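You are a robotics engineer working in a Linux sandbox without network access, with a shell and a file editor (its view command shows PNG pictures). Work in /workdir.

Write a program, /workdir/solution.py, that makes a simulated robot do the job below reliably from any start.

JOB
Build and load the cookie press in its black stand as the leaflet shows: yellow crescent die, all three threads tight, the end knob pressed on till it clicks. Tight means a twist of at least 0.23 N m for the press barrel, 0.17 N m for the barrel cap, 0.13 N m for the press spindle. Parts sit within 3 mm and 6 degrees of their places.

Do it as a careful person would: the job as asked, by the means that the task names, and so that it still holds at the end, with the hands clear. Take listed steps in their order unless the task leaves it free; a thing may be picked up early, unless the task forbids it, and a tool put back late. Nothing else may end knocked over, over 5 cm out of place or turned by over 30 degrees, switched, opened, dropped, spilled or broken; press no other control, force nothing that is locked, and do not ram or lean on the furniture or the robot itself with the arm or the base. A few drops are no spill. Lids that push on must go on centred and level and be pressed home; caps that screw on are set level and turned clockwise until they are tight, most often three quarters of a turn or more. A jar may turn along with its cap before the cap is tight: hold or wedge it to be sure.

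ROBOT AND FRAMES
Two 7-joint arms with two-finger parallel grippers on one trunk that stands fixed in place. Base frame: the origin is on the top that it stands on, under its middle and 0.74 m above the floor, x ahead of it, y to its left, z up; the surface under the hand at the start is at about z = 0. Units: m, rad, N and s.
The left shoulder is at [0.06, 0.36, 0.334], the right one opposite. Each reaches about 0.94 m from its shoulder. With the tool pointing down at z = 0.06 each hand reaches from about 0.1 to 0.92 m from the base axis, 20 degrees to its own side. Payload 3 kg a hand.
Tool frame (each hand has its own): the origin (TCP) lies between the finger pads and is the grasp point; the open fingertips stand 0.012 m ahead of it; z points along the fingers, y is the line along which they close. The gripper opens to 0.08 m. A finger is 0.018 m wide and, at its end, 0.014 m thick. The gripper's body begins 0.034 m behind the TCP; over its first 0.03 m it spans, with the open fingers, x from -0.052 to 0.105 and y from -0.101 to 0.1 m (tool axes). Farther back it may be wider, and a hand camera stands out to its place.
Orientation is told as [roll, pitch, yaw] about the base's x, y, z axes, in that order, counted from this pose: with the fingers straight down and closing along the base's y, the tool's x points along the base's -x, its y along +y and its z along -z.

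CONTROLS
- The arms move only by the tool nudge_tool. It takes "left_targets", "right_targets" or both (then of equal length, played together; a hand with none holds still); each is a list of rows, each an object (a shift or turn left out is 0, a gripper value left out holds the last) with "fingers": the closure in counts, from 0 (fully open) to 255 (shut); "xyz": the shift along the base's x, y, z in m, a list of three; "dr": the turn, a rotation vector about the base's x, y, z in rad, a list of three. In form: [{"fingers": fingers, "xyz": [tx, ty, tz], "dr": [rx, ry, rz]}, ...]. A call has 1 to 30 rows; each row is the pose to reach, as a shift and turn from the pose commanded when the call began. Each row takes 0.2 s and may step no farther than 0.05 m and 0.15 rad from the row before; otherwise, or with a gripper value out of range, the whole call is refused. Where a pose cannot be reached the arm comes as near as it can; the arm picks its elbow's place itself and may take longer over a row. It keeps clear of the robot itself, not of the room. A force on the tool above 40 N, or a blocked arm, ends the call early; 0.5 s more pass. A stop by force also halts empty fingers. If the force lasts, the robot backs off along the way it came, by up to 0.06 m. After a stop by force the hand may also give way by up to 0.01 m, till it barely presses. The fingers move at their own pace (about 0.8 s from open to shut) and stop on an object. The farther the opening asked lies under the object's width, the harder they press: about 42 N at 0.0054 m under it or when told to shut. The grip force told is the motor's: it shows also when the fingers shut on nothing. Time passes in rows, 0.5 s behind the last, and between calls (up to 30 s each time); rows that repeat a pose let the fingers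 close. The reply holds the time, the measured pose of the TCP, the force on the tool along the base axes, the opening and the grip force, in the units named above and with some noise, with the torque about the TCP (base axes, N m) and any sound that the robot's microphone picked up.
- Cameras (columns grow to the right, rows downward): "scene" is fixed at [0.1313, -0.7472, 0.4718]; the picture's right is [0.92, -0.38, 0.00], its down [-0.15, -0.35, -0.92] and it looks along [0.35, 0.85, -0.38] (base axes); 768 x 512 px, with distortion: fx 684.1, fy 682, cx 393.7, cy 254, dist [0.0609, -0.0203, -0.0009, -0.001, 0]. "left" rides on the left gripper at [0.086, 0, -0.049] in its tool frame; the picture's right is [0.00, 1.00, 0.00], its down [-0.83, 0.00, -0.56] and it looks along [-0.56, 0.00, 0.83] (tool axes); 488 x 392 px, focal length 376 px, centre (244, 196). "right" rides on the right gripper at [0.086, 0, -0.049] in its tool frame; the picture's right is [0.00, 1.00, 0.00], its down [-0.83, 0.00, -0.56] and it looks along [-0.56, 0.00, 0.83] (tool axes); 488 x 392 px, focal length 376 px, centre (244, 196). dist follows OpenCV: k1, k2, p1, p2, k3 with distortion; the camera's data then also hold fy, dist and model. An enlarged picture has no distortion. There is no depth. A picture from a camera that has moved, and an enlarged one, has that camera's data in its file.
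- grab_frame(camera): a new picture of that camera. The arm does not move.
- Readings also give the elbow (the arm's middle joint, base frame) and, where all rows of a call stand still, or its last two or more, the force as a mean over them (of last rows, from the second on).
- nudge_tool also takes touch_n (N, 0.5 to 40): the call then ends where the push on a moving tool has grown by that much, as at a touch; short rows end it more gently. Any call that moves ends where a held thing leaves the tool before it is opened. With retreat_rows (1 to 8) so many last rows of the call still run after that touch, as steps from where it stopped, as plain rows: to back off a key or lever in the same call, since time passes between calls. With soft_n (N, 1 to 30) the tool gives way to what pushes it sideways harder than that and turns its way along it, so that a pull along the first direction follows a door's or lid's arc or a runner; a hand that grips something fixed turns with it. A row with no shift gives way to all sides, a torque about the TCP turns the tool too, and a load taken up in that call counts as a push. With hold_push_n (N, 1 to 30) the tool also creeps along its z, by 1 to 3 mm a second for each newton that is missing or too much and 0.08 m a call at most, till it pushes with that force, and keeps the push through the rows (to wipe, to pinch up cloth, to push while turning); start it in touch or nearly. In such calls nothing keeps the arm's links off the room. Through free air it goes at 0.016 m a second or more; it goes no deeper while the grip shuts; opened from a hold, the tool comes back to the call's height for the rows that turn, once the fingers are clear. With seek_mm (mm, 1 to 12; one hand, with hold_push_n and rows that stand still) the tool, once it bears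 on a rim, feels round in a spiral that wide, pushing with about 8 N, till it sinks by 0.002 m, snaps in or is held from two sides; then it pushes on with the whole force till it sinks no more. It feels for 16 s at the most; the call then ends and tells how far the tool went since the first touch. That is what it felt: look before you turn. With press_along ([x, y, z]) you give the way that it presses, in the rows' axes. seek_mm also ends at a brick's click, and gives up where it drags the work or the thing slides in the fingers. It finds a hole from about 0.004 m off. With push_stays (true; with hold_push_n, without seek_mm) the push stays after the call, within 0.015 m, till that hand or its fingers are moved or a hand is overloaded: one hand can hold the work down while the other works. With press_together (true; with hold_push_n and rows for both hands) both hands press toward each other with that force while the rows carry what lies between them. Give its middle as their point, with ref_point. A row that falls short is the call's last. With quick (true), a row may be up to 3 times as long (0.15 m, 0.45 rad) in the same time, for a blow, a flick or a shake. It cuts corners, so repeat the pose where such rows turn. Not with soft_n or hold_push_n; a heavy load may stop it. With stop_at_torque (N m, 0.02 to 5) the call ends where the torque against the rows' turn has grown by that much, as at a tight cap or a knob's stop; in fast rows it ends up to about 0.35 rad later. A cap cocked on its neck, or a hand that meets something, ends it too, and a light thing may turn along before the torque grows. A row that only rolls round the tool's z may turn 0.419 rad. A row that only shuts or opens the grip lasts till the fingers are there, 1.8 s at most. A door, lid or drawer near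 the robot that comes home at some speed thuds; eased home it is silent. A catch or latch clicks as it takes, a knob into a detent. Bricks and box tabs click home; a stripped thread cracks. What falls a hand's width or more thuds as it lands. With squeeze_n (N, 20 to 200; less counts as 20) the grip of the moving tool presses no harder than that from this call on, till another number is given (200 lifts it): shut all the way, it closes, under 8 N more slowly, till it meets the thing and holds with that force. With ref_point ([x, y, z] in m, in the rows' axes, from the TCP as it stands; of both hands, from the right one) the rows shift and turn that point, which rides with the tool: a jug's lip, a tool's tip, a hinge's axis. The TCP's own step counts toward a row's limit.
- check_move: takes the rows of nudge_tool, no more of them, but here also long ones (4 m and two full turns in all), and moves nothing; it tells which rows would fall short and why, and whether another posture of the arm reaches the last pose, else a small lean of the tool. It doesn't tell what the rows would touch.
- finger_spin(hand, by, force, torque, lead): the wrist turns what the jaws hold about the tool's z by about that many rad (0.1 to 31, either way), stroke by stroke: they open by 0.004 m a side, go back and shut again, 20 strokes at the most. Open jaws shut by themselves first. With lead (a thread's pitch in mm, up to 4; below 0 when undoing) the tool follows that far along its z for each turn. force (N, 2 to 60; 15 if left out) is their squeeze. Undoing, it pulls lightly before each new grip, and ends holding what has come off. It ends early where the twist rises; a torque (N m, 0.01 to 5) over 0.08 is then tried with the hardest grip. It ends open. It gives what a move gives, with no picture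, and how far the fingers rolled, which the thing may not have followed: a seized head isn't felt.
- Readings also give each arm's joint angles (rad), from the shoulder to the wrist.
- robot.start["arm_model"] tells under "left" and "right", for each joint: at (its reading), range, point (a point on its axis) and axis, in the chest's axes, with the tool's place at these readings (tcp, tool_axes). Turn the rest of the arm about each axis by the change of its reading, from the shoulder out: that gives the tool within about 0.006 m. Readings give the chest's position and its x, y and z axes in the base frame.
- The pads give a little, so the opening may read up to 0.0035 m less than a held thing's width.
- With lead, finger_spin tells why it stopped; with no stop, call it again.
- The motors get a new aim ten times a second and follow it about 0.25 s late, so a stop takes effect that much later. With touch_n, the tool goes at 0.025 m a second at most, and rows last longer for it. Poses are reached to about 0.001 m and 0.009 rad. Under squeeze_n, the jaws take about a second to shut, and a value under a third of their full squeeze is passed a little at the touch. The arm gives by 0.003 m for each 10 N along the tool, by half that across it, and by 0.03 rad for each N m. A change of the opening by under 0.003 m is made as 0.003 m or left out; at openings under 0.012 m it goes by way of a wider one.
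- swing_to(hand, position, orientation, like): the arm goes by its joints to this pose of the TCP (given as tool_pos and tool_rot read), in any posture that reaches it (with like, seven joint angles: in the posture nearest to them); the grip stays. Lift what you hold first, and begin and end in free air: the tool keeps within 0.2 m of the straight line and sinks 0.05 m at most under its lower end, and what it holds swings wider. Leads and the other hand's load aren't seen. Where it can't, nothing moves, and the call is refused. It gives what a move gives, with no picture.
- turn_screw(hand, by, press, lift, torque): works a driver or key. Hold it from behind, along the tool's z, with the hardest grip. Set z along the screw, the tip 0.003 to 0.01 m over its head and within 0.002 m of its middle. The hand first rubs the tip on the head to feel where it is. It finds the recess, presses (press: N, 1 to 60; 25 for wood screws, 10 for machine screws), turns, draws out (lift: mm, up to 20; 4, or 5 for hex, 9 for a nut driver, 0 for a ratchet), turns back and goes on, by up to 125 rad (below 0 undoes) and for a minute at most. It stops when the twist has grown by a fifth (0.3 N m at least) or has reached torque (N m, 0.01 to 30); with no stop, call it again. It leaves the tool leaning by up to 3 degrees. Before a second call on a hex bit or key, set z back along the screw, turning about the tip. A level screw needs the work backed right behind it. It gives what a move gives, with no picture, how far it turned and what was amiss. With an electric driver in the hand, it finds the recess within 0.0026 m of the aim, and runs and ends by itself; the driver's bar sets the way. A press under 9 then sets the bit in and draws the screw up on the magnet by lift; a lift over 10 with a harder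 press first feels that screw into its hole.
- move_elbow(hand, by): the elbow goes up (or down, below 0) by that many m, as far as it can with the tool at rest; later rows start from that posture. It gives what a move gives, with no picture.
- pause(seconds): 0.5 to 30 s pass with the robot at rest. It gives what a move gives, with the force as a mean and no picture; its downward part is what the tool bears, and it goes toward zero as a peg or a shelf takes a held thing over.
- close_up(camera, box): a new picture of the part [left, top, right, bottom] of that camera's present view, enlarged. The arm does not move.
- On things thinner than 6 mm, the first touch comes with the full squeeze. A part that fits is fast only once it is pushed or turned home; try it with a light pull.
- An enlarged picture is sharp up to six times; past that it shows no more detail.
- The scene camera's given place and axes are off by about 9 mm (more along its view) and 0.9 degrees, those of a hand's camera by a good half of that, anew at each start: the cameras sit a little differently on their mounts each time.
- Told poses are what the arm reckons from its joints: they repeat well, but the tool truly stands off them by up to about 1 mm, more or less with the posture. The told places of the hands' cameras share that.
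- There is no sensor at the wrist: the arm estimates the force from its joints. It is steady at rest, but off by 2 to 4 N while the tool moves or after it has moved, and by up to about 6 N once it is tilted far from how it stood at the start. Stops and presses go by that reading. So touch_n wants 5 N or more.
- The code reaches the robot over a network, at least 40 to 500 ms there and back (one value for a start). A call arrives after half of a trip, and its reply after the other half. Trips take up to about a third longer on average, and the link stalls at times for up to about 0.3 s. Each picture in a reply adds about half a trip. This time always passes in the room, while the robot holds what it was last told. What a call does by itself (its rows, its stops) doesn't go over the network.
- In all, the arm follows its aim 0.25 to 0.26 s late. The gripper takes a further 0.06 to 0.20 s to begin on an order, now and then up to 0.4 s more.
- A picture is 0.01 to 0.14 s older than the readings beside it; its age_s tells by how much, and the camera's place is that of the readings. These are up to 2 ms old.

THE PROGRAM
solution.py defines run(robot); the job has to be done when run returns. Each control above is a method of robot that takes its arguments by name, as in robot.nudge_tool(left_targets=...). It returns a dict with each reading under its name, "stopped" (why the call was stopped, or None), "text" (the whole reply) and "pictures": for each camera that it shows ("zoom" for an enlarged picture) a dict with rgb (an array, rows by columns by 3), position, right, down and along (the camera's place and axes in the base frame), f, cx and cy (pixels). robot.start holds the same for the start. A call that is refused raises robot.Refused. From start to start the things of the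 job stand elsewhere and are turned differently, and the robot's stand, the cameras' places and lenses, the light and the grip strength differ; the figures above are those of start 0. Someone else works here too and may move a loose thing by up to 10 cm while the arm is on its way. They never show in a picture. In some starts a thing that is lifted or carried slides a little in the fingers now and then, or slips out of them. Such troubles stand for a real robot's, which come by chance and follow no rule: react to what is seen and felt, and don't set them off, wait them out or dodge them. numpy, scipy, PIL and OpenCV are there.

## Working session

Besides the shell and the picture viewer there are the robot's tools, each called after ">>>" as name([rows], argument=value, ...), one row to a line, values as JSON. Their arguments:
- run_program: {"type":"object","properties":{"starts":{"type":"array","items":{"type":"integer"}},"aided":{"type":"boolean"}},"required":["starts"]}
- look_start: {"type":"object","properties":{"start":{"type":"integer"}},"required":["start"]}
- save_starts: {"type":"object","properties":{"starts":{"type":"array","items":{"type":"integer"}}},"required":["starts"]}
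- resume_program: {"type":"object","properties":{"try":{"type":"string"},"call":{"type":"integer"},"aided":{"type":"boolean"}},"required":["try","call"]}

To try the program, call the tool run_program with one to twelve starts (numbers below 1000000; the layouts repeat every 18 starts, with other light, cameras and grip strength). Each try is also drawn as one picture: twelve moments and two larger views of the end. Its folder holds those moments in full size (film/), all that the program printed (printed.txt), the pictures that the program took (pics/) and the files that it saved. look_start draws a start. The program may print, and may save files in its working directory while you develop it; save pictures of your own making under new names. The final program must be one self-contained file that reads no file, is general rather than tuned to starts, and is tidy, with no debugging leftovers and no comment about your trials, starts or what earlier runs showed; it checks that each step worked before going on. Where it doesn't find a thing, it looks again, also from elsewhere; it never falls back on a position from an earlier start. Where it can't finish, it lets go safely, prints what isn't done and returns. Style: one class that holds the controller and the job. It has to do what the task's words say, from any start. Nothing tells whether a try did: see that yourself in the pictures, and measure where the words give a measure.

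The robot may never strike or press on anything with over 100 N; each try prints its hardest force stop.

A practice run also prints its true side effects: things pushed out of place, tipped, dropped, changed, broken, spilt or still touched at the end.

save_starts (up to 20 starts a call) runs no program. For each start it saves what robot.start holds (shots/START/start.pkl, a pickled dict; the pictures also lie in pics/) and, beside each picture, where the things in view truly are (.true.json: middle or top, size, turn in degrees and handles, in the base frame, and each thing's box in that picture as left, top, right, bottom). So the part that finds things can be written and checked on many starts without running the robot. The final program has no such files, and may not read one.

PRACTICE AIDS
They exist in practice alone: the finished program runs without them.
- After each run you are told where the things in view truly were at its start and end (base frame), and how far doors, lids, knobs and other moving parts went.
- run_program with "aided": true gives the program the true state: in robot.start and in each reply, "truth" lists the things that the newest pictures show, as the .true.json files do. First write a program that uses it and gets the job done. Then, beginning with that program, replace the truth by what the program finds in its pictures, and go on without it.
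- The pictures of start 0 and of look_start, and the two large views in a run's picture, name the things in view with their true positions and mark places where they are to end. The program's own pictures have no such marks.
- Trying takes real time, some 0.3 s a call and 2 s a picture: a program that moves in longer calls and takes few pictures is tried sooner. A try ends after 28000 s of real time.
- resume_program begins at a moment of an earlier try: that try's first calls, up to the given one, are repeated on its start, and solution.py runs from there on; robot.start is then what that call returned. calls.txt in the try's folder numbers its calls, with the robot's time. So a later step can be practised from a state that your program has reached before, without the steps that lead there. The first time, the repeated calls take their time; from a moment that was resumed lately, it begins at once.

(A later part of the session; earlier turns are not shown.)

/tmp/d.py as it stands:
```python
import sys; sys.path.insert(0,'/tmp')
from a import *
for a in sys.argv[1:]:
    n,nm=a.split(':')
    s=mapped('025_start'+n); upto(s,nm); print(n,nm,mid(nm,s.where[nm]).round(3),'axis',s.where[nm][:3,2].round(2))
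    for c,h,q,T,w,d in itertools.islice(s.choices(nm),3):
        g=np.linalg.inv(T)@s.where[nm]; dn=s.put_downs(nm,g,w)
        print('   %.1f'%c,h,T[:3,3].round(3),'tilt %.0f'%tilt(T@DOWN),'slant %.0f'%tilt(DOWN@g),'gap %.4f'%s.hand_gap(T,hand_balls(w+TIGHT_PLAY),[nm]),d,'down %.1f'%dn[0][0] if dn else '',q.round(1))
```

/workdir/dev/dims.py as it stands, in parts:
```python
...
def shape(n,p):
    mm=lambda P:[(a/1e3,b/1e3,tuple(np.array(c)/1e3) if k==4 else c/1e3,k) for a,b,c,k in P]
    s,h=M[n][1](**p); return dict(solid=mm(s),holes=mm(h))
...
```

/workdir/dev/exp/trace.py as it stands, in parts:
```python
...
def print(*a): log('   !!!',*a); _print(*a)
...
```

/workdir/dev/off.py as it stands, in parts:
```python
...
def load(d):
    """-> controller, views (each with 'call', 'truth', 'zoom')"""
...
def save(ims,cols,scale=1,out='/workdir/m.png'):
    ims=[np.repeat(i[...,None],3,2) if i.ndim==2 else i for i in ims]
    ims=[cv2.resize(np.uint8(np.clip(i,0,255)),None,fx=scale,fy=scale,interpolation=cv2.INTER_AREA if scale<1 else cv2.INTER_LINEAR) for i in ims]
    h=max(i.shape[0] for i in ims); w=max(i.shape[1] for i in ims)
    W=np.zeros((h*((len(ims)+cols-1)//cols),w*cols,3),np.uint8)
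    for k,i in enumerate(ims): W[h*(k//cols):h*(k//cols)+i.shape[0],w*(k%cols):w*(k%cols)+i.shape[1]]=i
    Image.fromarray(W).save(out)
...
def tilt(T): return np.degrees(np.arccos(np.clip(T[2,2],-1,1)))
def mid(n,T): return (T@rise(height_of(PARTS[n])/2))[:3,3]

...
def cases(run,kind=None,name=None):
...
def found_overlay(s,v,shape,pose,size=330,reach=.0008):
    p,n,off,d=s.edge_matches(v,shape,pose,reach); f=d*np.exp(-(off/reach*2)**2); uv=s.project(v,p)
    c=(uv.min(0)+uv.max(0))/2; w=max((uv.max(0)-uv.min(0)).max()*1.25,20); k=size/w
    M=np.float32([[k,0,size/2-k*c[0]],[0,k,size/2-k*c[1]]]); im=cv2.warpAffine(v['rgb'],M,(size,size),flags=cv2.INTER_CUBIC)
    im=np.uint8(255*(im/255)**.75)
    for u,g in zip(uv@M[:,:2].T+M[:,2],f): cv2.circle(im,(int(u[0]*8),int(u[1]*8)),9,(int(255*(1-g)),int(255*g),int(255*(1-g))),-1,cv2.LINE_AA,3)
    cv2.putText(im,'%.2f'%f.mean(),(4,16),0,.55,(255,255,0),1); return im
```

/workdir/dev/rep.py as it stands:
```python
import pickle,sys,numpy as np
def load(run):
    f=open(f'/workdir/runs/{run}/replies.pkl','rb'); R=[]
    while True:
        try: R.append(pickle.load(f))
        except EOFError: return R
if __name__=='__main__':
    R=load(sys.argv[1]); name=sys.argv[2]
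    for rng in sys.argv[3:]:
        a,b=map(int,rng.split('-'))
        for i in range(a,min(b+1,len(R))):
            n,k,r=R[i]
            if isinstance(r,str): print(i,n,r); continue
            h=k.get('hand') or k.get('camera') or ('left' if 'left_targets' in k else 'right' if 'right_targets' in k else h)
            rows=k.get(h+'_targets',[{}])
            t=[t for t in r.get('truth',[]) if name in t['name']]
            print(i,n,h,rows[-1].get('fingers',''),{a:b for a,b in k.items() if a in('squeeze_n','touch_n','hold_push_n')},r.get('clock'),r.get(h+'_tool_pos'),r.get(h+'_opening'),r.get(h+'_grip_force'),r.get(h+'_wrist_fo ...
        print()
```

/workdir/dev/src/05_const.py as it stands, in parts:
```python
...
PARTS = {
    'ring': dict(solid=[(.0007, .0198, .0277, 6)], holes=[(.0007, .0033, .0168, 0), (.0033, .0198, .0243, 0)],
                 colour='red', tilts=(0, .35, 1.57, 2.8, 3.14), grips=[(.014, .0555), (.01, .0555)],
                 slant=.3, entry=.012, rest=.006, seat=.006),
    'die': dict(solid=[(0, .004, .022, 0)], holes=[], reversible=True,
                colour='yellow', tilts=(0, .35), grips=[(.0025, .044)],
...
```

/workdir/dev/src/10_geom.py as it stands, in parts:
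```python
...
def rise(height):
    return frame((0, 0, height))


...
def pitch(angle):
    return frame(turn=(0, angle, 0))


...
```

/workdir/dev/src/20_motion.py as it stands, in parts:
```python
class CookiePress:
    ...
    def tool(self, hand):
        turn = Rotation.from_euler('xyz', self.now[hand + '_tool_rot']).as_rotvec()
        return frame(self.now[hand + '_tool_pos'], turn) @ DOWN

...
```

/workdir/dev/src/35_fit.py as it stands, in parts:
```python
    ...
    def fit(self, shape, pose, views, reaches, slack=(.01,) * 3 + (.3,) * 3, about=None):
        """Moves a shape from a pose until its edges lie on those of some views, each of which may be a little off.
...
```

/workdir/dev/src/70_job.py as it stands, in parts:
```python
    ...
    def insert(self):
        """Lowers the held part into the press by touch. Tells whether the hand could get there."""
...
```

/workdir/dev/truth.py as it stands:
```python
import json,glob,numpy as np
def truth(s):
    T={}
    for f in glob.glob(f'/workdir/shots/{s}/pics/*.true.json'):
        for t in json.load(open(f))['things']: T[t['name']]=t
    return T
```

```bash
cd /workdir && python3 dev/rep.py 028_start18 "nose ring" 86-100 119-126 | cut -c1-220; python3 dev/slides.py 027_start9 027_start14 027_start16 027_start6 028_start18 028_start19 028_start21 028_start26 028_start28 028_start31 028_start34 028_start35 | cut -c1-200
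```

```text
027_start9 222 swing_to crescent die [-0.8 -1.8  6.7] > [-1.1 -0.1  8.3] tilt 0 > 0 tool 10>10 z0.066 
027_start14 440 nudge_tool cross handle [-1.2  0.9 11.5] > [-0.8 -0.8 10.8] tilt 0 > 1 tool 0>0 z0.222 
027_start14 452 nudge_tool cross handle [-0.8 -0.8 10.8] > [-0.9  1.  11.4] tilt 1 > 1 tool 0>0 z0.040 
027_start14 661 nudge_tool end knob [-2.   0.7  7.9] > [-0.7  0.1  4.3] tilt 33 > 0 tool 32>6 z0.218 
027_start16 289 swing_to press barrel [-1.2  0.5 89.6] > [ -1.9   0.2 129.7] tilt 0 > 0 tool 0>0 z0.178 
027_start16 290 swing_to press barrel [ -1.9   0.2 129.7] > [-410.2  155.    75.5] tilt 0 > 0 tool 0>38 z0.240 
027_start16 291 swing_to press barrel [-410.2  155.    75.5] > [-91.3 507.1 495.5] tilt 0 > 0 tool 38>34 z0.511 
027_start16 293 swing_to press barrel [-91.3 507.1 495.5] > [-157.9  426.   379.3] tilt 0 > 0 tool 34>34 z0.451 
027_start16 295 swing_to press barrel [-157.9  426.   379.3] > [ 21.2 345.9 418. ] tilt 0 > 0 tool 34>6 z0.463 
027_start16 297 swing_to press barrel [ 21.2 345.9 418. ] > [-92.9 264.5 497. ] tilt 0 > 0 tool 6>34 z0.510 
027_start16 299 swing_to press barrel [-92.9 264.5 497. ] > [-158.4  186.2  379.5] tilt 0 > 0 tool 34>34 z0.451 
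027_start16 301 swing_to press barrel [-158.4  186.2  379.5] > [ 80.2 104.7 529.1] tilt 0 > 0 tool 34>8 z0.559 
027_start16 303 swing_to press barrel [ 80.2 104.7 529.1] > [383.1 468.2 480.3] tilt 0 > 0 tool 8>5 z0.536 
027_start16 304 swing_to press barrel [383.1 468.2 480.3] > [160.3 917.8 283.1] tilt 0 > 0 tool 5>7 z0.434 
027_start16 323 swing_to press barrel [160.3 917.8 283.1] > [-503.8  273.4  248.4] tilt 0 > 0 tool 7>5 z0.343 
027_start16 324 swing_to press barrel [-503.8  273.4  248.4] > [-47.2  -1.5 159.1] tilt 0 > 0 tool 5>12 z0.194 
027_start16 350 nudge_tool press barrel [ 0.   1.3 40.7] > [ 2.5  1.5 40.8] tilt 0 > 2 tool 0>1 z0.165 
027_start16 355 nudge_tool press barrel [ 2.5  1.5 40.8] > [ 1.   1.3 35.4] tilt 2 > 0 tool 1>1 z0.103 
027_start16 660 swing_to end knob [ 2.1 -0.3  6.7] > [0.6 0.2 5.4] tilt 88 > 2 tool 18>70 z0.256 
027_start16 665 nudge_tool end knob [0.6 0.2 5.4] > [ 3.2 -0.2  5.6] tilt 2 > 2 tool 70>70 z0.220  the force on the tool changed
027_start6 546 nudge_tool end knob [ 0.4 -0.2  7.2] > [1.  0.1 4.9] tilt 0 > 1 tool 10>10 z0.219 
028_start18 89 swing_to nose ring [-0.2 -0.6 12.5] > [ 0.5  1.6 13.7] tilt 14 > 1 tool 13>0 z0.224 
028_start18 91 nudge_tool nose ring [ 0.5  1.6 13.7] > [ 1.   0.6 19. ] tilt 1 > 1 tool 0>0 z0.046 
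028_start18 97 nudge_tool nose ring [ 1.   0.6 19. ] > [-0.8  1.  17.4] tilt 1 > 0 tool 0>1 z0.033 
028_start18 112 nudge_tool nose ring [-0.8  1.  17.4] > [-3.3  1.6 18.4] tilt 0 > 1 tool 1>1 z0.035 
028_start18 115 nudge_tool nose ring [-3.3  1.6 18.4] > [-0.3  0.2 17.8] tilt 1 > 1 tool 1>0 z0.036 
028_start18 119 nudge_tool nose ring [-0.3  0.2 17.8] > [-1.2  1.9 17.4] tilt 1 > 1 tool 0>1 z0.035 
028_start18 140 swing_to nose ring [-1.2  1.9 17.4] > [-2.7  0.5 18. ] tilt 1 > 6 tool 1>7 z0.434 
028_start18 167 swing_to nose ring [-2.7  0.5 18. ] > [-9.6  0.7 18.3] tilt 6 > 37 tool 7>34 z0.511 
028_start18 196 swing_to nose ring [-9.6  0.7 18.3] > [-9.   0.8 20.6] tilt 37 > 16 tool 34>6 z0.169 
028_start19 162 nudge_tool press barrel [-12.3   8.2  71.3] > [-6.   8.  37.3] tilt 93 > 93 tool 11>12 z0.063 : the force on the tool change
028_start19 163 nudge_tool press barrel [-6.   8.  37.3] > [ -5.8 -10.7  36.3] tilt 93 > 93 tool 12>12 z0.062 
028_start19 164 nudge_tool press barrel [ -5.8 -10.7  36.3] > [-5.6 -5.1 95.6] tilt 93 > 93 tool 12>12 z0.120 
028_start19 165 swing_to press barrel [-5.6 -5.1 95.6] > [-465.1  212.5  195. ] tilt 93 > 93 tool 12>21 z0.353 
028_start19 166 swing_to press barrel [-465.1  212.5  195. ] > [-269.3  698.   404.4] tilt 93 > 93 tool 21>34 z0.511 
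028_start19 168 swing_to press barrel [-269.3  698.   404.4] > [-334.4  618.1  286.2] tilt 93 > 93 tool 34>34 z0.451 
028_start19 170 swing_to press barrel [-334.4  618.1  286.2] > [-179.5  538.5  420.3] tilt 93 > 93 tool 34>6 z0.463 
028_start19 172 swing_to press barrel [-179.5  538.5  420.3] > [-267.7  460.4  404.8] tilt 93 > 93 tool 6>34 z0.511 
028_start19 174 swing_to press barrel [-267.7  460.4  404.8] > [-333.6  378.2  289.1] tilt 93 > 93 tool 34>34 z0.451 
028_start19 176 swing_to press barrel [-333.6  378.2  289.1] > [-118.2  299.7  521.5] tilt 93 > 93 tool 34>9 z0.559 
028_start19 178 swing_to press barrel [-118.2  299.7  521.5] > [260.7 718.6 490.3] tilt 93 > 93 tool 9>4 z0.533 
028_start19 179 swing_to press barrel [260.7 718.6 490.3] > [ -10.  1193.4  289.1] tilt 93 > 93 tool 4>7 z0.434 
028_start19 180 swing_to press barrel [ -10.  1193.4  289.1] > [ -10.  1193.1  286.8] tilt 93 > 93 tool 7>7 z0.434 
028_start19 190 swing_to press barrel [ -10.  1193.1  286.8] > [ -10.5 1194.1  284.4] tilt 93 > 93 tool 7>7 z0.434 
028_start19 192 swing_to press barrel [ -10.5 1194.1  284.4] > [ -12.4 1193.2  286.9] tilt 93 > 93 tool 7>7 z0.434 
028_start19 193 swing_to press barrel [ -12.4 1193.2  286.9] > [-164.6  720.8  417.8] tilt 93 > 93 tool 7>7 z0.444 
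028_start19 194 swing_to press barrel [-164.6  720.8  417.8] > [-310.8  143.8  355.2] tilt 93 > 93 tool 7>0 z0.380 
028_start19 195 swing_to press barrel [-310.8  143.8  355.2] > [-48.8   1.7 149.7] tilt 93 > 93 tool 0>6 z0.179 
028_start19 197 swing_to press barrel [-48.8   1.7 149.7] > [-48.7  -1.  150.7] tilt 93 > 93 tool 6>6 z0.180 
028_start19 199 swing_to press barrel [-48.7  -1.  150.7] > [-309.6  145.2  355.1] tilt 93 > 93 tool 6>0 z0.380 
028_start19 200 swing_to press barrel [-309.6  145.2  355.1] > [-170.5  723.3  393.5] tilt 93 > 93 tool 0>5 z0.424 
028_start19 201 swing_to press barrel [-170.5  723.3  393.5] > [ -11.7 1193.7  286.9] tilt 93 > 93 tool 5>7 z0.434 
028_start19 202 swing_to press barrel [ -11.7 1193.7  286.9] > [ -15.7 1193.9  282. ] tilt 93 > 93 tool 7>7 z0.434 
028_start19 250 nudge_tool press barrel [-0.5  0.4 32.5] > [-0.6  1.8 50.8] tilt 0 > 2 tool 0>0 z0.149 
028_start19 257 nudge_tool press barrel [-0.6  1.8 50.8] > [-0.5 -0.3 50.6] tilt 2 > 0 tool 0>0 z0.117 
028_start19 258 nudge_tool press barrel [-0.5 -0.3 50.6] > [-0.7  0.1 48.2] tilt 0 > 0 tool 0>0 z0.114 
028_start19 375 nudge_tool press piston [ 0.4  0.8 18.9] > [54.4 48.1 56.7] tilt 18 > 111 tool 19>19 z0.090 the held thing left the tool; 
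028_start19 376 pause press piston [54.4 48.1 56.7] > [81.  57.9 49.1] tilt 111 > 111 tool 19>19 z0.090 
028_start19 378 swing_to press piston [81.  57.9 49.1] > [88.3 69.2 87.1] tilt 111 > 111 tool 19>19 z0.130 
028_start19 379 swing_to press piston [88.3 69.2 87.1] > [-709.   185.1  -39.6] tilt 111 > 111 tool 19>28 z0.307 
028_start19 380 swing_to press piston [-709.   185.1  -39.6] > [  223.5 -1021.5   302. ] tilt 111 > 111 tool 28>7 z0.434 
028_start19 381 swing_to press piston [  223.5 -1021.5   302. ] > [  219.9 -1021.6   300.4] tilt 111 > 111 tool 7>7 z0.434 
028_start19 395 swing_to press piston [  219.9 -1021.6   300.4] > [ -51.6 -726.   538.2] tilt 111 > 111 tool 7>34 z0.491 
028_start19 397 swing_to press piston [ -51.6 -726.   538.2] > [ 134.2 -644.5  551. ] tilt 111 > 111 tool 34>9 z0.539 
028_start19 399 swing_to press piston [ 134.2 -644.5  551. ] > [-120.6 -566.5  422.5] tilt 111 > 111 tool 9>34 z0.431 
028_start19 401 swing_to press piston [-120.6 -566.5  422.5] > [ -54.4 -489.6  536.8] tilt 111 > 111 tool 34>34 z0.491 
028_start19 403 swing_to press piston [ -54.4 -489.6  536.8] > [  73.2 -406.2  438.9] tilt 111 > 111 tool 34>6 z0.443 
028_start19 405 swing_to press piston [  73.2 -406.2  438.9] > [-120.6 -326.6  422.6] tilt 111 > 111 tool 6>34 z0.431 
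028_start19 407 swing_to press piston [-120.6 -326.6  422.6] > [-49.1  -0.8 149.4] tilt 111 > 111 tool 34>11 z0.151 
028_start19 411 swing_to press piston [-49.1  -0.8 149.4] > [-158.4    1.3  386.6] tilt 111 > 111 tool 11>25 z0.431 
028_start19 412 swing_to press piston [-158.4    1.3  386.6] > [  15.2 -157.3   85.9] tilt 111 > 111 tool 25>19 z0.138 
028_start19 413 swing_to press piston [  15.2 -157.3   85.9] > [ -81.4 -102.7   65. ] tilt 111 > 111 tool 19>11 z0.102 
028_start19 414 swing_to press piston [ -81.4 -102.7   65. ] > [-48.6  -0.1 150.1] tilt 111 > 111 tool 11>11 z0.151 
028_start19 539 swing_to press spindle [-0.7  0.1 30.5] > [-0.5  0.2 33.4] tilt 0 > 0 tool 0>0 z0.241 
028_start21 95 swing_to nose ring [-0.9 -0.7 11.3] > [-0.2  0.2 14.1] tilt 0 > 0 tool 0>0 z0.063 
028_start21 457 nudge_tool end knob [-0.5 -0.   6.5] > [-1.1  0.5  4.6] tilt 28 > 0 tool 17>11 z0.218 
028_start26 189 pause press barrel [-25.8   0.4  12.2] > [-24.3  -0.3  13.2] tilt 93 > 1 tool 13>80 z0.114 
028_start26 499 nudge_tool end knob [-0.3  0.6  7.3] > [-0.3  0.4  3. ] tilt 0 > 1 tool 0>0 z0.217 
028_start28 557 nudge_tool end knob [2.5 0.7 9.5] > [0.3 0.2 9.5] tilt 88 > 1 tool 26>60 z0.219 
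028_start31 88 swing_to nose ring [-0.   0.6 10.4] > [-0.4  0.4 15.8] tilt 11 > 0 tool 10>0 z0.223 
028_start31 206 swing_to press barrel [-26.7   0.5   0.8] > [-27.4   0.2   4.5] tilt 93 > 107 tool 18>7 z0.269 
028_start31 214 swing_to press barrel [-27.4   0.2   4.5] > [-27.5   0.4   6.4] tilt 107 > 85 tool 7>20 z0.082 
028_start31 362 nudge_tool dough log [-1.6  0.3  8.3] > [ 6.4  0.3 13.6] tilt 91 > 127 tool 29>29 z0.083 
028_start31 638 nudge_tool barrel cap [-0.7 -0.4  3.6] > [-1.3 -0.8 51.4] tilt 0 > 0 tool 0>1 z0.074 the held thing left the tool; 
028_start31 641 nudge_tool barrel cap [-1.3 -0.8 51.4] > [ -1.   -1.4 111.4] tilt 0 > 0 tool 1>0 z0.134 
028_start31 642 swing_to barrel cap [ -1.   -1.4 111.4] > [ 21.6   9.6 357.9] tilt 0 > 0 tool 0>0 z0.381 
028_start31 643 swing_to barrel cap [ 21.6   9.6 357.9] > [ 428.6 -193.4  436.4] tilt 0 > 0 tool 0>10 z0.481 
028_start31 644 swing_to barrel cap [ 428.6 -193.4  436.4] > [  49.1 -871.2  315.1] tilt 0 > 0 tool 10>7 z0.434 
028_start31 647 swing_to barrel cap [  49.1 -871.2  315.1] > [  51.3 -870.8  315.1] tilt 0 > 0 tool 7>7 z0.434 
028_start31 659 swing_to barrel cap [  51.3 -870.8  315.1] > [-184.9 -574.1  438.1] tilt 0 > 0 tool 7>34 z0.491 
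028_start31 661 swing_to barrel cap [-184.9 -574.1  438.1] > [ -26.3 -491.3  518.4] tilt 0 > 0 tool 34>8 z0.539 
028_start31 663 swing_to barrel cap [ -26.3 -491.3  518.4] > [-251.  -412.6  323.5] tilt 0 > 0 tool 8>34 z0.431 
028_start31 665 swing_to barrel cap [-251.  -412.6  323.5] > [-186.4 -333.5  439. ] tilt 0 > 0 tool 34>34 z0.491 
028_start31 667 swing_to barrel cap [-186.4 -333.5  439. ] > [ -89.9 -252.7  413. ] tilt 0 > 0 tool 34>6 z0.443 
028_start31 669 swing_to barrel cap [ -89.9 -252.7  413. ] > [-250.6 -174.3  322.6] tilt 0 > 0 tool 6>34 z0.431 
028_start31 671 swing_to barrel cap [-250.6 -174.3  322.6] > [-50.4  -0.5 147.5] tilt 0 > 0 tool 34>6 z0.175 
028_start31 673 swing_to barrel cap [-50.4  -0.5 147.5] > [-49.    1.  147.8] tilt 0 > 0 tool 6>12 z0.158 
028_start31 675 swing_to barrel cap [-49.    1.  147.8] > [-41.3   1.1 186.9] tilt 0 > 0 tool 12>11 z0.198 
028_start31 676 swing_to barrel cap [-41.3   1.1 186.9] > [-421.9 -275.8  306.4] tilt 0 > 0 tool 11>2 z0.347 
028_start31 677 swing_to barrel cap [-421.9 -275.8  306.4] > [  51.5 -873.1  311.5] tilt 0 > 0 tool 2>7 z0.434 
028_start31 678 swing_to barrel cap [  51.5 -873.1  311.5] > [  55.  -871.3  313.2] tilt 0 > 0 tool 7>7 z0.434 
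028_start31 692 nudge_tool barrel cap [  55.  -871.3  313.2] > [  51.5 -864.7  253.8] tilt 0 > 0 tool 7>7 z0.434 
028_start31 694 swing_to barrel cap [  51.5 -864.7  253.8] > [  25.3 -709.9  161.9] tilt 0 > 0 tool 7>7 z0.434 
028_start31 695 swing_to barrel cap [  25.3 -709.9  161.9] > [  27.8 -715.6  201.1] tilt 0 > 0 tool 7>7 z0.434 
028_start31 696 nudge_tool barrel cap [  27.8 -715.6  201.1] > [  29.7 -716.1  219.5] tilt 0 > 0 tool 7>7 z0.434 
028_start31 699 nudge_tool barrel cap [  29.7 -716.1  219.5] > [  30.1 -717.9  226.3] tilt 0 > 0 tool 7>7 z0.434 
028_start31 700 nudge_tool barrel cap [  30.1 -717.9  226.3] > [  30.7 -719.1  237.1] tilt 0 > 0 tool 7>7 z0.434  the force on the tool changed
028_start31 713 swing_to barrel cap [  30.  -719.8  243.2] > [ 139.1 -371.5  192.9] tilt 0 > 0 tool 7>10 z0.364 
028_start31 714 swing_to barrel cap [ 139.1 -371.5  192.9] > [219.7 119.  128.2] tilt 0 > 0 tool 10>6 z0.216 
028_start31 716 swing_to barrel cap [219.7 119.  128.2] > [-308.3 -120.    74.1] tilt 0 > 0 tool 6>6 z0.215 
028_start31 772 swing_to cross handle [-0.5  0.5 11.9] > [-0.1 -0.6 10.2] tilt 0 > 0 tool 0>0 z0.262 
028_start31 811 nudge_tool end knob [-0.6  0.9  7.2] > [-0.6  0.3  2.8] tilt 0 > 0 tool 0>0 z0.217 
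028_start34 233 swing_to press barrel [12.8 -0.6 10.4] > [12.4  0.4 12.3] tilt 93 > 87 tool 31>10 z0.237 
028_start35 250 nudge_tool press barrel [-55.3 101.2 111.3] > [-55.1 101.5 171.5] tilt 84 > 84 tool 0>0 z0.201 
028_start35 251 swing_to press barrel [-55.1 101.5 171.5] > [ -61.  -100.9  106.8] tilt 84 > 84 tool 0>27 z0.158 
028_start35 252 swing_to press barrel [ -61.  -100.9  106.8] > [-304.2  -48.6   99.1] tilt 84 > 84 tool 27>43 z0.219 
028_start35 253 swing_to press barrel [-304.2  -48.6   99.1] > [-159.5  385.9  476. ] tilt 84 > 84 tool 43>34 z0.512 
028_start35 255 swing_to press barrel [-159.5  385.9  476. ] > [-225.8  306.2  356.3] tilt 84 > 84 tool 34>34 z0.451 
028_start35 257 swing_to press barrel [-225.8  306.2  356.3] > [-50.9 225.4 431.5] tilt 84 > 84 tool 34>6 z0.463 
028_start35 259 swing_to press barrel [-50.9 225.4 431.5] > [-158.8  146.7  474.6] tilt 84 > 84 tool 6>34 z0.511 
028_start35 261 swing_to press barrel [-158.8  146.7  474.6] > [-225.9   64.9  357.1] tilt 84 > 84 tool 34>34 z0.451 
028_start35 263 swing_to press barrel [-225.9   64.9  357.1] > [ 12.  -13.8 537.3] tilt 84 > 84 tool 34>8 z0.559 
028_start35 265 swing_to press barrel [ 12.  -13.8 537.3] > [311.5 350.3 501.5] tilt 84 > 84 tool 8>4 z0.536 
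028_start35 266 swing_to press barrel [311.5 350.3 501.5] > [ 94.4 804.1 312.4] tilt 84 > 84 tool 4>7 z0.434 
028_start35 285 swing_to press barrel [ 94.4 804.1 312.4] > [-147.4  346.1  457.8] tilt 84 > 84 tool 7>34 z0.490 
028_start35 287 swing_to press barrel [-147.4  346.1  457.8] > [-214.9  265.4  340.5] tilt 84 > 84 tool 34>34 z0.431 
028_start35 289 swing_to press barrel [-214.9  265.4  340.5] > [-47.2 188.1 409.9] tilt 84 > 84 tool 34>6 z0.443 
028_start35 291 swing_to press barrel [-47.2 188.1 409.9] > [-147.5  104.6  459. ] tilt 84 > 84 tool 6>34 z0.491 
028_start35 293 swing_to press barrel [-147.5  104.6  459. ] > [-212.3   26.5  342.2] tilt 84 > 84 tool 34>34 z0.431 
028_start35 295 swing_to press barrel [-212.3   26.5  342.2] > [ 14.4 -54.8 518. ] tilt 84 > 84 tool 34>9 z0.539 
028_start35 297 swing_to press barrel [ 14.4 -54.8 518. ] > [318.4 334.  471.7] tilt 84 > 84 tool 9>3 z0.503 
028_start35 298 swing_to press barrel [318.4 334.  471.7] > [ 95.4 804.4 312.3] tilt 84 > 84 tool 3>7 z0.434 
028_start35 326 nudge_tool press barrel [ 95.4 804.4 312.3] > [ 93.2 798.3 253.6] tilt 84 > 84 tool 7>7 z0.434 
028_start35 328 swing_to press barrel [ 93.2 798.3 253.6] > [164.  887.7 241.9] tilt 84 > 1 tool 7>7 z0.434 
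028_start35 331 nudge_tool press barrel [164.  887.7 241.9] > [166.4 889.4 266.8] tilt 1 > 0 tool 7>7 z0.434 
028_start35 332 nudge_tool press barrel [22.3 -1.2 19.9] > [21.4  0.6 20.2] tilt 84 > 0 tool 24>60 z0.077  the force on the tool changed
028_start35 332 nudge_tool press barrel [166.4 889.4 266.8] > [167.1 891.  280.6] tilt 0 > 0 tool 7>7 z0.434  the force on the tool changed
028_start35 342 swing_to press barrel [167.1 891.  280.6] > [-472.3  271.9  248.1] tilt 0 > 0 tool 7>4 z0.336 
028_start35 343 swing_to press barrel [-472.3  271.9  248.1] > [-49.   -0.  147.5] tilt 0 > 0 tool 4>11 z0.183 Traceback (most recent call last):
  File "/workdir/dev/rep.py", line 14, in <module>
    h=k.get('hand') or k.get('camera') or ('left' if 'left_targets' in k else 'right' if 'right_targets' in k else h)
                                                                                                                   ^
NameError: name 'h' is not defined
```

```bash
cd /workdir && sed -i 's/^    R=load(sys.argv\[1\]); name=sys.argv\[2\]/    R=load(sys.argv[1]); name=sys.argv[2]; h="right"/' dev/rep.py && python3 dev/rep.py 028_start18 "nose ring" 88-97 119-125 | cut -c1-200
cat > /tmp/g.py <<'E'
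import sys; sys.path.insert(0,'/workdir/dev')
from off import *
for c in cases('028_start18','grip'):
    s=c['s']; v=c['views'][0]; hand,name,grip=c['before']; shape=PARTS[name]; tool=v['tool']; ims=[]
    for slide in (0,.003,.005,.007,.01):
        p,f=s.fit(shape, rise(-slide) @ tool @ grip, [v], (.004, .003, .002, .0012, .0008),(.001, .0003, .001, .003, .04, .003), tool)
        print(slide,mid(name,p),tilt(p),f.mean(),c['truth']['centre']); ims.append(found_overlay(s,v,shape,p,size=380))
    save(ims+[cv2.resize(v['rgb'],(380,305))],3)
E
python3 /tmp/g.py
```

```text
88 pause right  {} 179.3 [0.3883, 0.1965, 0.089] 0.0554 28.1 [1.1, 1.1, -1.2]  [([0.386, 0.196, 0.077], 14)]
89 swing_to right  {} 182.6 [0.3306, 0.0797, 0.2237] 0.0554 27.6 [0.3, 0.7, -0.2]  [([0.329, 0.08, 0.21], 1)]
90 swing_to right  {} 184.2 [0.3307, 0.0794, 0.0633] 0.0554 27.4 [1.7, 0.3, -1.7]  [([0.329, 0.079, 0.05], 1)]
91 nudge_tool right  {} 185.3 [0.331, 0.0795, 0.046] 0.0554 27.7 [0.0, 0.2, 1.0]  [([0.33, 0.079, 0.027], 1)]
92 pause right  {} 186.5 [0.331, 0.0795, 0.0457] 0.055 27.3 [0.0, 0.2, 1.0]  [([0.33, 0.079, 0.027], 1)]
93 close_up right  {} None None None None None  [([0.33, 0.079, 0.027], 1)]
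94 nudge_tool right  {} 187.8 [0.3315, 0.0794, 0.0395] 0.055 27.3 [2.7, 1.3, 0.0]  [([0.33, 0.079, 0.021], 2)]
95 nudge_tool right  {'touch_n': 6} 189.2 [0.3312, 0.0798, 0.0364] 0.055 27.4 [-0.1, 1.6, -0.5] stopped in row 4 (right hand): the force on the tool changed by as muc [([0.33, 0.08, 0.018], 1)]
96 nudge_tool right  {'hold_push_n': 10} 206.5 [0.3308, 0.08, 0.0335] 0.055 27.0 [4.5, 0.9, 5.5]  [([0.329, 0.08, 0.016], 0)]
97 nudge_tool right  {} 207.6 [0.3306, 0.079, 0.0334] 0.0557 27.8 [0.8, 4.4, 2.1]  [([0.33, 0.08, 0.016], 0)]

119 nudge_tool right  {} 239.3 [0.3319, 0.079, 0.0354] 0.0637 27.5 [2.9, -1.0, -0.6]  [([0.33, 0.08, 0.018], 1)]
120 nudge_tool right  {} 240.2 [0.3319, 0.0789, 0.0354] 0.0634 27.5 [4.3, 1.1, -1.6]  [([0.33, 0.08, 0.018], 1)]
121 nudge_tool right  {} 241.1 [0.3319, 0.0789, 0.0354] 0.0634 26.9 [5.9, -0.5, -1.3]  [([0.33, 0.08, 0.018], 1)]
122 nudge_tool right  {'touch_n': 6} 242.4 [0.3319, 0.0788, 0.0354] 0.0637 26.6 [3.4, -1.9, -0.5] stopped in row 3 (right hand): the force on the tool changed by as muc [([0.33, 0.08, 0.018], 1)]
123 pause right  {} 243.6 [0.3318, 0.0787, 0.0353] 0.0637 26.8 [5.9, 0.5, -1.2]  [([0.33, 0.08, 0.017], 1)]
124 pause right  {} 244.8 [0.3318, 0.0787, 0.0353] 0.0637 27.2 [5.8, 0.5, -1.3]  [([0.33, 0.08, 0.017], 1)]
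125 nudge_tool right  {} 247.1 [0.3287, 0.0792, 0.0959] 0.0637 26.6 [2.1, 0.6, -1.1]  [([0.327, 0.081, 0.078], 2)]

0 [0.3313 0.08   0.0345] 0.5435874190636673 0.4247483187584378 [0.33, 0.079, 0.027]
0.003 [0.3311 0.0796 0.0307] 1.0720473499345862 0.467302767496284 [0.33, 0.079, 0.027]
0.005 [0.3315 0.0801 0.0293] 0.13875280089477307 0.45576077197475123 [0.33, 0.079, 0.027]
0.007 [0.3312 0.0798 0.0274] 0.4416722497036898 0.420511117684799 [0.33, 0.079, 0.027]
0.01 [0.3311 0.0798 0.0243] 0.26159942206862563 0.358467304117852 [0.33, 0.079, 0.027]
```

View /workdir/m.png

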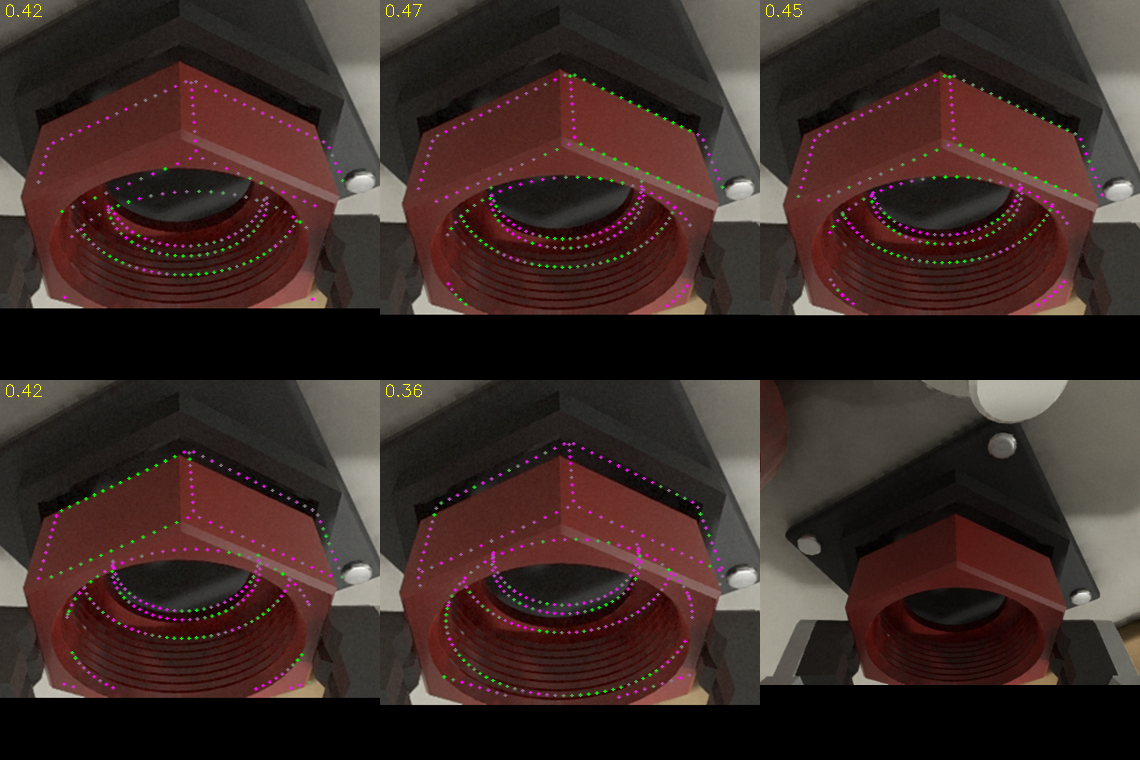

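```bash
cd /workdir && nproc && ls runs/*/cases.pkl | wc -l && cat > /tmp/g.py <<'E'
import sys; sys.path.insert(0,'/workdir/dev')
from off import *
from multiprocessing import Pool
def work(run):
    out=[]
    for c in cases(run,'grip'):
        s=c['s']; v=c['views'][0]; hand,name,grip=c['before']; shape=PARTS[name]; tool=v['tool']
        if not c['truth'] or not hasattr(s,'white'): continue
        dent = np.diag([1, v['opening'] / s.width if shape.get('soft') else 1, 1, 1])
        res={}
        for key,sl in dict(tight=(.001,.0003,.001,.003,.04,.003),y=(.001,.001,.001,.003,.04,.003),yy=(.001,.001,.001,.01,.04,.01),z=(.001,.001,.002,.01,.04,.01)).items():
            for slide in (0,.003,.005,.006,.009,.012):
                for tip in (0,-.1,.1):
                    p,f=s.fit(shape, rise(-slide) @ tool @ pitch(tip)@dent@ grip, [v], (.004, .003, .002, .0012, .0008),sl, tool)
                    res[key,slide,tip]=((mid(name,p)-tool[:3,3])@tool[:3,:3],f.mean(),tilt(p),len(f))
        out.append(dict(run=run,call=c['call'],name=name,res=res,true=(np.array(c['truth']['centre'])-tool[:3,3])@tool[:3,:3],ttilt=c['truth']['tilt'],prior=mid(name,grip)))
    return out
if __name__=='__main__':
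    runs=[os.path.basename(os.path.dirname(f)) for f in sorted(glob.glob('/workdir/runs/02[5-8]*/cases.pkl'))]
    with Pool(4) as p: R=sum(p.map(work,runs,1),[])
    pickle.dump(R,open('/tmp/grips.pkl','wb')); print(len(R))
E
export OMP_NUM_THREADS=1 OPENBLAS_NUM_THREADS=1; time python3 /tmp/g.py
```

```text
2
32
177
real	1m35.755s
user	3m8.395s
sys	0m0.424s
```

```bash
cd /workdir && cat > /tmp/g2.py <<'E'
import pickle,numpy as np
np.set_printoptions(precision=1,suppress=True)
R=pickle.load(open('/tmp/grips.pkl','rb'))
R=[r for r in R if np.linalg.norm(r['true']-r['prior'])<.03]
def pick(r,key,slides,pen,pen_tip):
    c=[(v[1]-pen*bool(k[1])-pen_tip*bool(k[2]),v) for k,v in r['res'].items() if k[0]==key and k[1] in slides]
    b=max(c,key=lambda x:x[0]); return (b[1][0] if b[0]>.25 else r['prior']),b[1][1]
print(len(R),'prior err >2.5:',sum(np.linalg.norm(r['true']-r['prior'])>.0025 for r in R))
for key in('tight','y','yy','z'):
  for slides in((0,.005),(0,.003,.006,.009,.012),(0,.006,.012)):
    for pen,pt in((.1,.1),(.05,.1),(.03,.05),(0,.05)):
        e=np.array([(pick(r,key,slides,pen,pt)[0]-r['true'])*1e3 for r in R]); n=np.linalg.norm(e,axis=1)
        print(key,len(slides),pen,pt,'rms',np.sqrt((e**2).mean(0)),'>2.5:',(n>2.5).sum(),'>4:',(n>4).sum(),'z>2.5:',(abs(e[:,2])>2.5).sum(),'share %.2f'%np.mean([pick(r,key,slides,pen,pt)[1] for r in R]))
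E
python3 /tmp/g2.py
```

```text
177 prior err >2.5: 12
tight 2 0.1 0.1 rms [1.1 0.5 2.1] >2.5: 13 >4: 8 z>2.5: 10 share 0.58
tight 2 0.05 0.1 rms [1.1 0.5 2.1] >2.5: 13 >4: 8 z>2.5: 10 share 0.58
tight 2 0.03 0.05 rms [1.1 0.5 1.9] >2.5: 13 >4: 8 z>2.5: 10 share 0.59
tight 2 0 0.05 rms [1.2 0.5 1.8] >2.5: 13 >4: 8 z>2.5: 8 share 0.59
tight 5 0.1 0.1 rms [1.1 0.5 2.1] >2.5: 13 >4: 8 z>2.5: 10 share 0.58
tight 5 0.05 0.1 rms [1.2 0.5 1.8] >2.5: 16 >4: 9 z>2.5: 11 share 0.59
tight 5 0.03 0.05 rms [1.2 0.5 1.7] >2.5: 17 >4: 8 z>2.5: 10 share 0.59
tight 5 0 0.05 rms [1.4 0.5 2.2] >2.5: 22 >4: 11 z>2.5: 12 share 0.59
tight 3 0.1 0.1 rms [1.1 0.5 2.1] >2.5: 14 >4: 9 z>2.5: 11 share 0.58
tight 3 0.05 0.1 rms [1.1 0.5 2.1] >2.5: 13 >4: 8 z>2.5: 10 share 0.58
tight 3 0.03 0.05 rms [1.1 0.5 1.8] >2.5: 13 >4: 8 z>2.5: 10 share 0.59
tight 3 0 0.05 rms [1.3 0.5 2.6] >2.5: 15 >4: 10 z>2.5: 11 share 0.59
y 2 0.1 0.1 rms [1.  0.6 2. ] >2.5: 13 >4: 6 z>2.5: 7 share 0.61
y 2 0.05 0.1 rms [1.1 0.6 2. ] >2.5: 12 >4: 6 z>2.5: 7 share 0.61
y 2 0.03 0.05 rms [1.  0.6 2. ] >2.5: 12 >4: 5 z>2.5: 6 share 0.61
y 2 0 0.05 rms [1.2 0.6 1.8] >2.5: 14 >4: 9 z>2.5: 7 share 0.61
y 5 0.1 0.1 rms [1.  0.6 2. ] >2.5: 13 >4: 6 z>2.5: 7 share 0.61
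y 5 0.05 0.1 rms [1.3 0.6 2.2] >2.5: 15 >4: 7 z>2.5: 9 share 0.61
y 5 0.03 0.05 rms [1.4 0.6 1.5] >2.5: 15 >4: 6 z>2.5: 6 share 0.61
y 5 0 0.05 rms [1.5 0.6 2.2] >2.5: 20 >4: 8 z>2.5: 10 share 0.61
y 3 0.1 0.1 rms [1.  0.6 2. ] >2.5: 13 >4: 6 z>2.5: 7 share 0.61
y 3 0.05 0.1 rms [1.3 0.6 2.2] >2.5: 13 >4: 7 z>2.5: 8 share 0.61
y 3 0.03 0.05 rms [1.3 0.6 1.8] >2.5: 13 >4: 6 z>2.5: 7 share 0.61
y 3 0 0.05 rms [1.5 0.6 2.4] >2.5: 16 >4: 9 z>2.5: 8 share 0.61
yy 2 0.1 0.1 rms [1.  0.6 2. ] >2.5: 13 >4: 6 z>2.5: 7 share 0.61
yy 2 0.05 0.1 rms [1.1 0.6 2. ] >2.5: 12 >4: 6 z>2.5: 7 share 0.61
yy 2 0.03 0.05 rms [1.  0.6 2. ] >2.5: 12 >4: 5 z>2.5: 6 share 0.62
yy 2 0 0.05 rms [1.1 0.6 1.8] >2.5: 13 >4: 8 z>2.5: 7 share 0.62
yy 5 0.1 0.1 rms [1.  0.6 2. ] >2.5: 13 >4: 6 z>2.5: 7 share 0.61
yy 5 0.05 0.1 rms [1.1 0.6 1.5] >2.5: 14 >4: 6 z>2.5: 8 share 0.62
yy 5 0.03 0.05 rms [1.2 0.6 1.4] >2.5: 15 >4: 6 z>2.5: 6 share 0.62
yy 5 0 0.05 rms [1.2 0.6 2.1] >2.5: 17 >4: 6 z>2.5: 9 share 0.62
yy 3 0.1 0.1 rms [1.  0.6 2. ] >2.5: 13 >4: 6 z>2.5: 7 share 0.61
yy 3 0.05 0.1 rms [1.1 0.6 1.5] >2.5: 12 >4: 6 z>2.5: 7 share 0.61
yy 3 0.03 0.05 rms [1.1 0.6 1.5] >2.5: 12 >4: 5 z>2.5: 6 share 0.62
yy 3 0 0.05 rms [1.3 0.6 2.3] >2.5: 15 >4: 8 z>2.5: 8 share 0.62
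z 2 0.1 0.1 rms [1.  0.6 2. ] >2.5: 13 >4: 6 z>2.5: 9 share 0.62
z 2 0.05 0.1 rms [1.1 0.6 2. ] >2.5: 13 >4: 7 z>2.5: 8 share 0.62
z 2 0.03 0.05 rms [1.  0.6 2. ] >2.5: 12 >4: 5 z>2.5: 8 share 0.62
z 2 0 0.05 rms [1.2 0.6 1.8] >2.5: 16 >4: 9 z>2.5: 10 share 0.62
z 5 0.1 0.1 rms [1.  0.6 2. ] >2.5: 13 >4: 6 z>2.5: 9 share 0.62
z 5 0.05 0.1 rms [1.1 0.6 1.9] >2.5: 15 >4: 7 z>2.5: 10 share 0.62
z 5 0.03 0.05 rms [1.2 0.6 1.4] >2.5: 16 >4: 6 z>2.5: 9 share 0.63
z 5 0 0.05 rms [1.2 0.6 2.1] >2.5: 16 >4: 6 z>2.5: 8 share 0.63
z 3 0.1 0.1 rms [1.  0.6 2. ] >2.5: 13 >4: 6 z>2.5: 9 share 0.62
z 3 0.05 0.1 rms [1.1 0.6 1.9] >2.5: 12 >4: 6 z>2.5: 8 share 0.62
z 3 0.03 0.05 rms [1.1 0.6 1.5] >2.5: 11 >4: 5 z>2.5: 7 share 0.62
z 3 0 0.05 rms [1.3 0.6 2.2] >2.5: 13 >4: 6 z>2.5: 9 share 0.62
```

```bash
cd /workdir && cat >> /tmp/g2.py <<'E'
print()
for r in R:
    p,sh=pick(r,'yy',(0,.006,.012),.03,.05); e=(p-r['true'])*1e3; d=(r['true']-r['prior'])*1e3
    if np.linalg.norm(e)>2.5 or np.linalg.norm(d)>2.5:
        best=min(((k,v) for k,v in r['res'].items() if k[0]=='yy'),key=lambda kv:np.linalg.norm(kv[1][0]-r['true']))
        print(r['run'],r['call'],r['name'],'moved',d,'err',e,'share %.2f'%sh,'| nearest',best[0][1:],(best[1][0]-r['true'])*1e3,'%.2f'%best[1][1],'| unslid %.2f'%r['res']['yy',0,0][1])
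E
python3 /tmp/g2.py | tail -n +50
```

```text
027_start14 657 knob moved [-0.2 -0.2 -2.8] err [-1.1  0.   2.5] share 0.53 | nearest (0, -0.1) [-1.1  0.   2.5] 0.53 | unslid 0.34
027_start16 122 die moved [2.5 0.3 0.3] err [-2.6 -0.5 -0.5] share 0.78 | nearest (0, 0.1) [-1.7 -0.4 -0.1] 0.56 | unslid 0.78
027_start16 344 barrel moved [1.  0.7 8.5] err [-0.2 -1.1 -2.2] share 0.39 | nearest (0.009, 0) [-0.7 -1.   0.4] 0.34 | unslid 0.34
027_start16 353 barrel moved [2.3 1.4 8. ] err [-1.9 -1.2 -8.3] share 0.36 | nearest (0.009, 0.1) [ 0.  -1.2  0.7] 0.31 | unslid 0.36
027_start16 385 barrel moved [  1.2  -0.3 -10.9] err [-1.9  0.5 10.9] share 0.31 | nearest (0, 0) [-1.9  0.5 10.9] 0.31 | unslid 0.31
028_start18 93 ring moved [1.1 0.6 7.1] err [-1.1 -2.3 -1.6] share 0.56 | nearest (0.006, 0.1) [-0.3 -1.  -0.8] 0.44 | unslid 0.42
028_start19 255 barrel moved [-0.2  0.7 17.1] err [-0.3  0.1 -5.2] share 0.37 | nearest (0.012, 0) [-0.3  0.1 -5.2] 0.37 | unslid 0.31
028_start19 694 knob moved [-2.7 -0.2  1.1] err [ 2.5  0.4 -1.5] share 0.62 | nearest (0.003, 0) [0.1 0.4 0.4] 0.56 | unslid 0.62
028_start26 190 barrel moved [ 1.5 -0.3  1.5] err [-1.8  0.4 -2.3] share 0.37 | nearest (0, 0.1) [-0.1  0.   1.2] 0.33 | unslid 0.37
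028_start31 93 ring moved [-1.   1.4  3.9] err [ 0.2 -1.3  1.2] share 0.60 | nearest (0.005, -0.1) [-0.3 -1.3  0.5] 0.49 | unslid 0.50
028_start31 216 barrel moved [-2.5  0.8  5.4] err [ 3.  -0.5 -2.2] share 0.39 | nearest (0.006, 0) [ 0.5 -0.7  0.9] 0.31 | unslid 0.34
028_start31 371 dough moved [8.  0.1 6.7] err [-8.  -0.1 -6.7] share 0.24 | nearest (0, 0.1) [-7.3 -0.1 -6.6] 0.10 | unslid 0.24
028_start34 236 barrel moved [-0.1 -0.1  2.7] err [ 0.1  0.1 -2.7] share 0.29 | nearest (0.003, 0) [-0.   0.2  0.4] 0.26 | unslid 0.21
028_start34 263 barrel moved [ 0.3 -0.5 -0.3] err [-5.8  0.5  3.3] share 0.39 | nearest (0, 0) [-0.2  0.3  0.5] 0.27 | unslid 0.27
```

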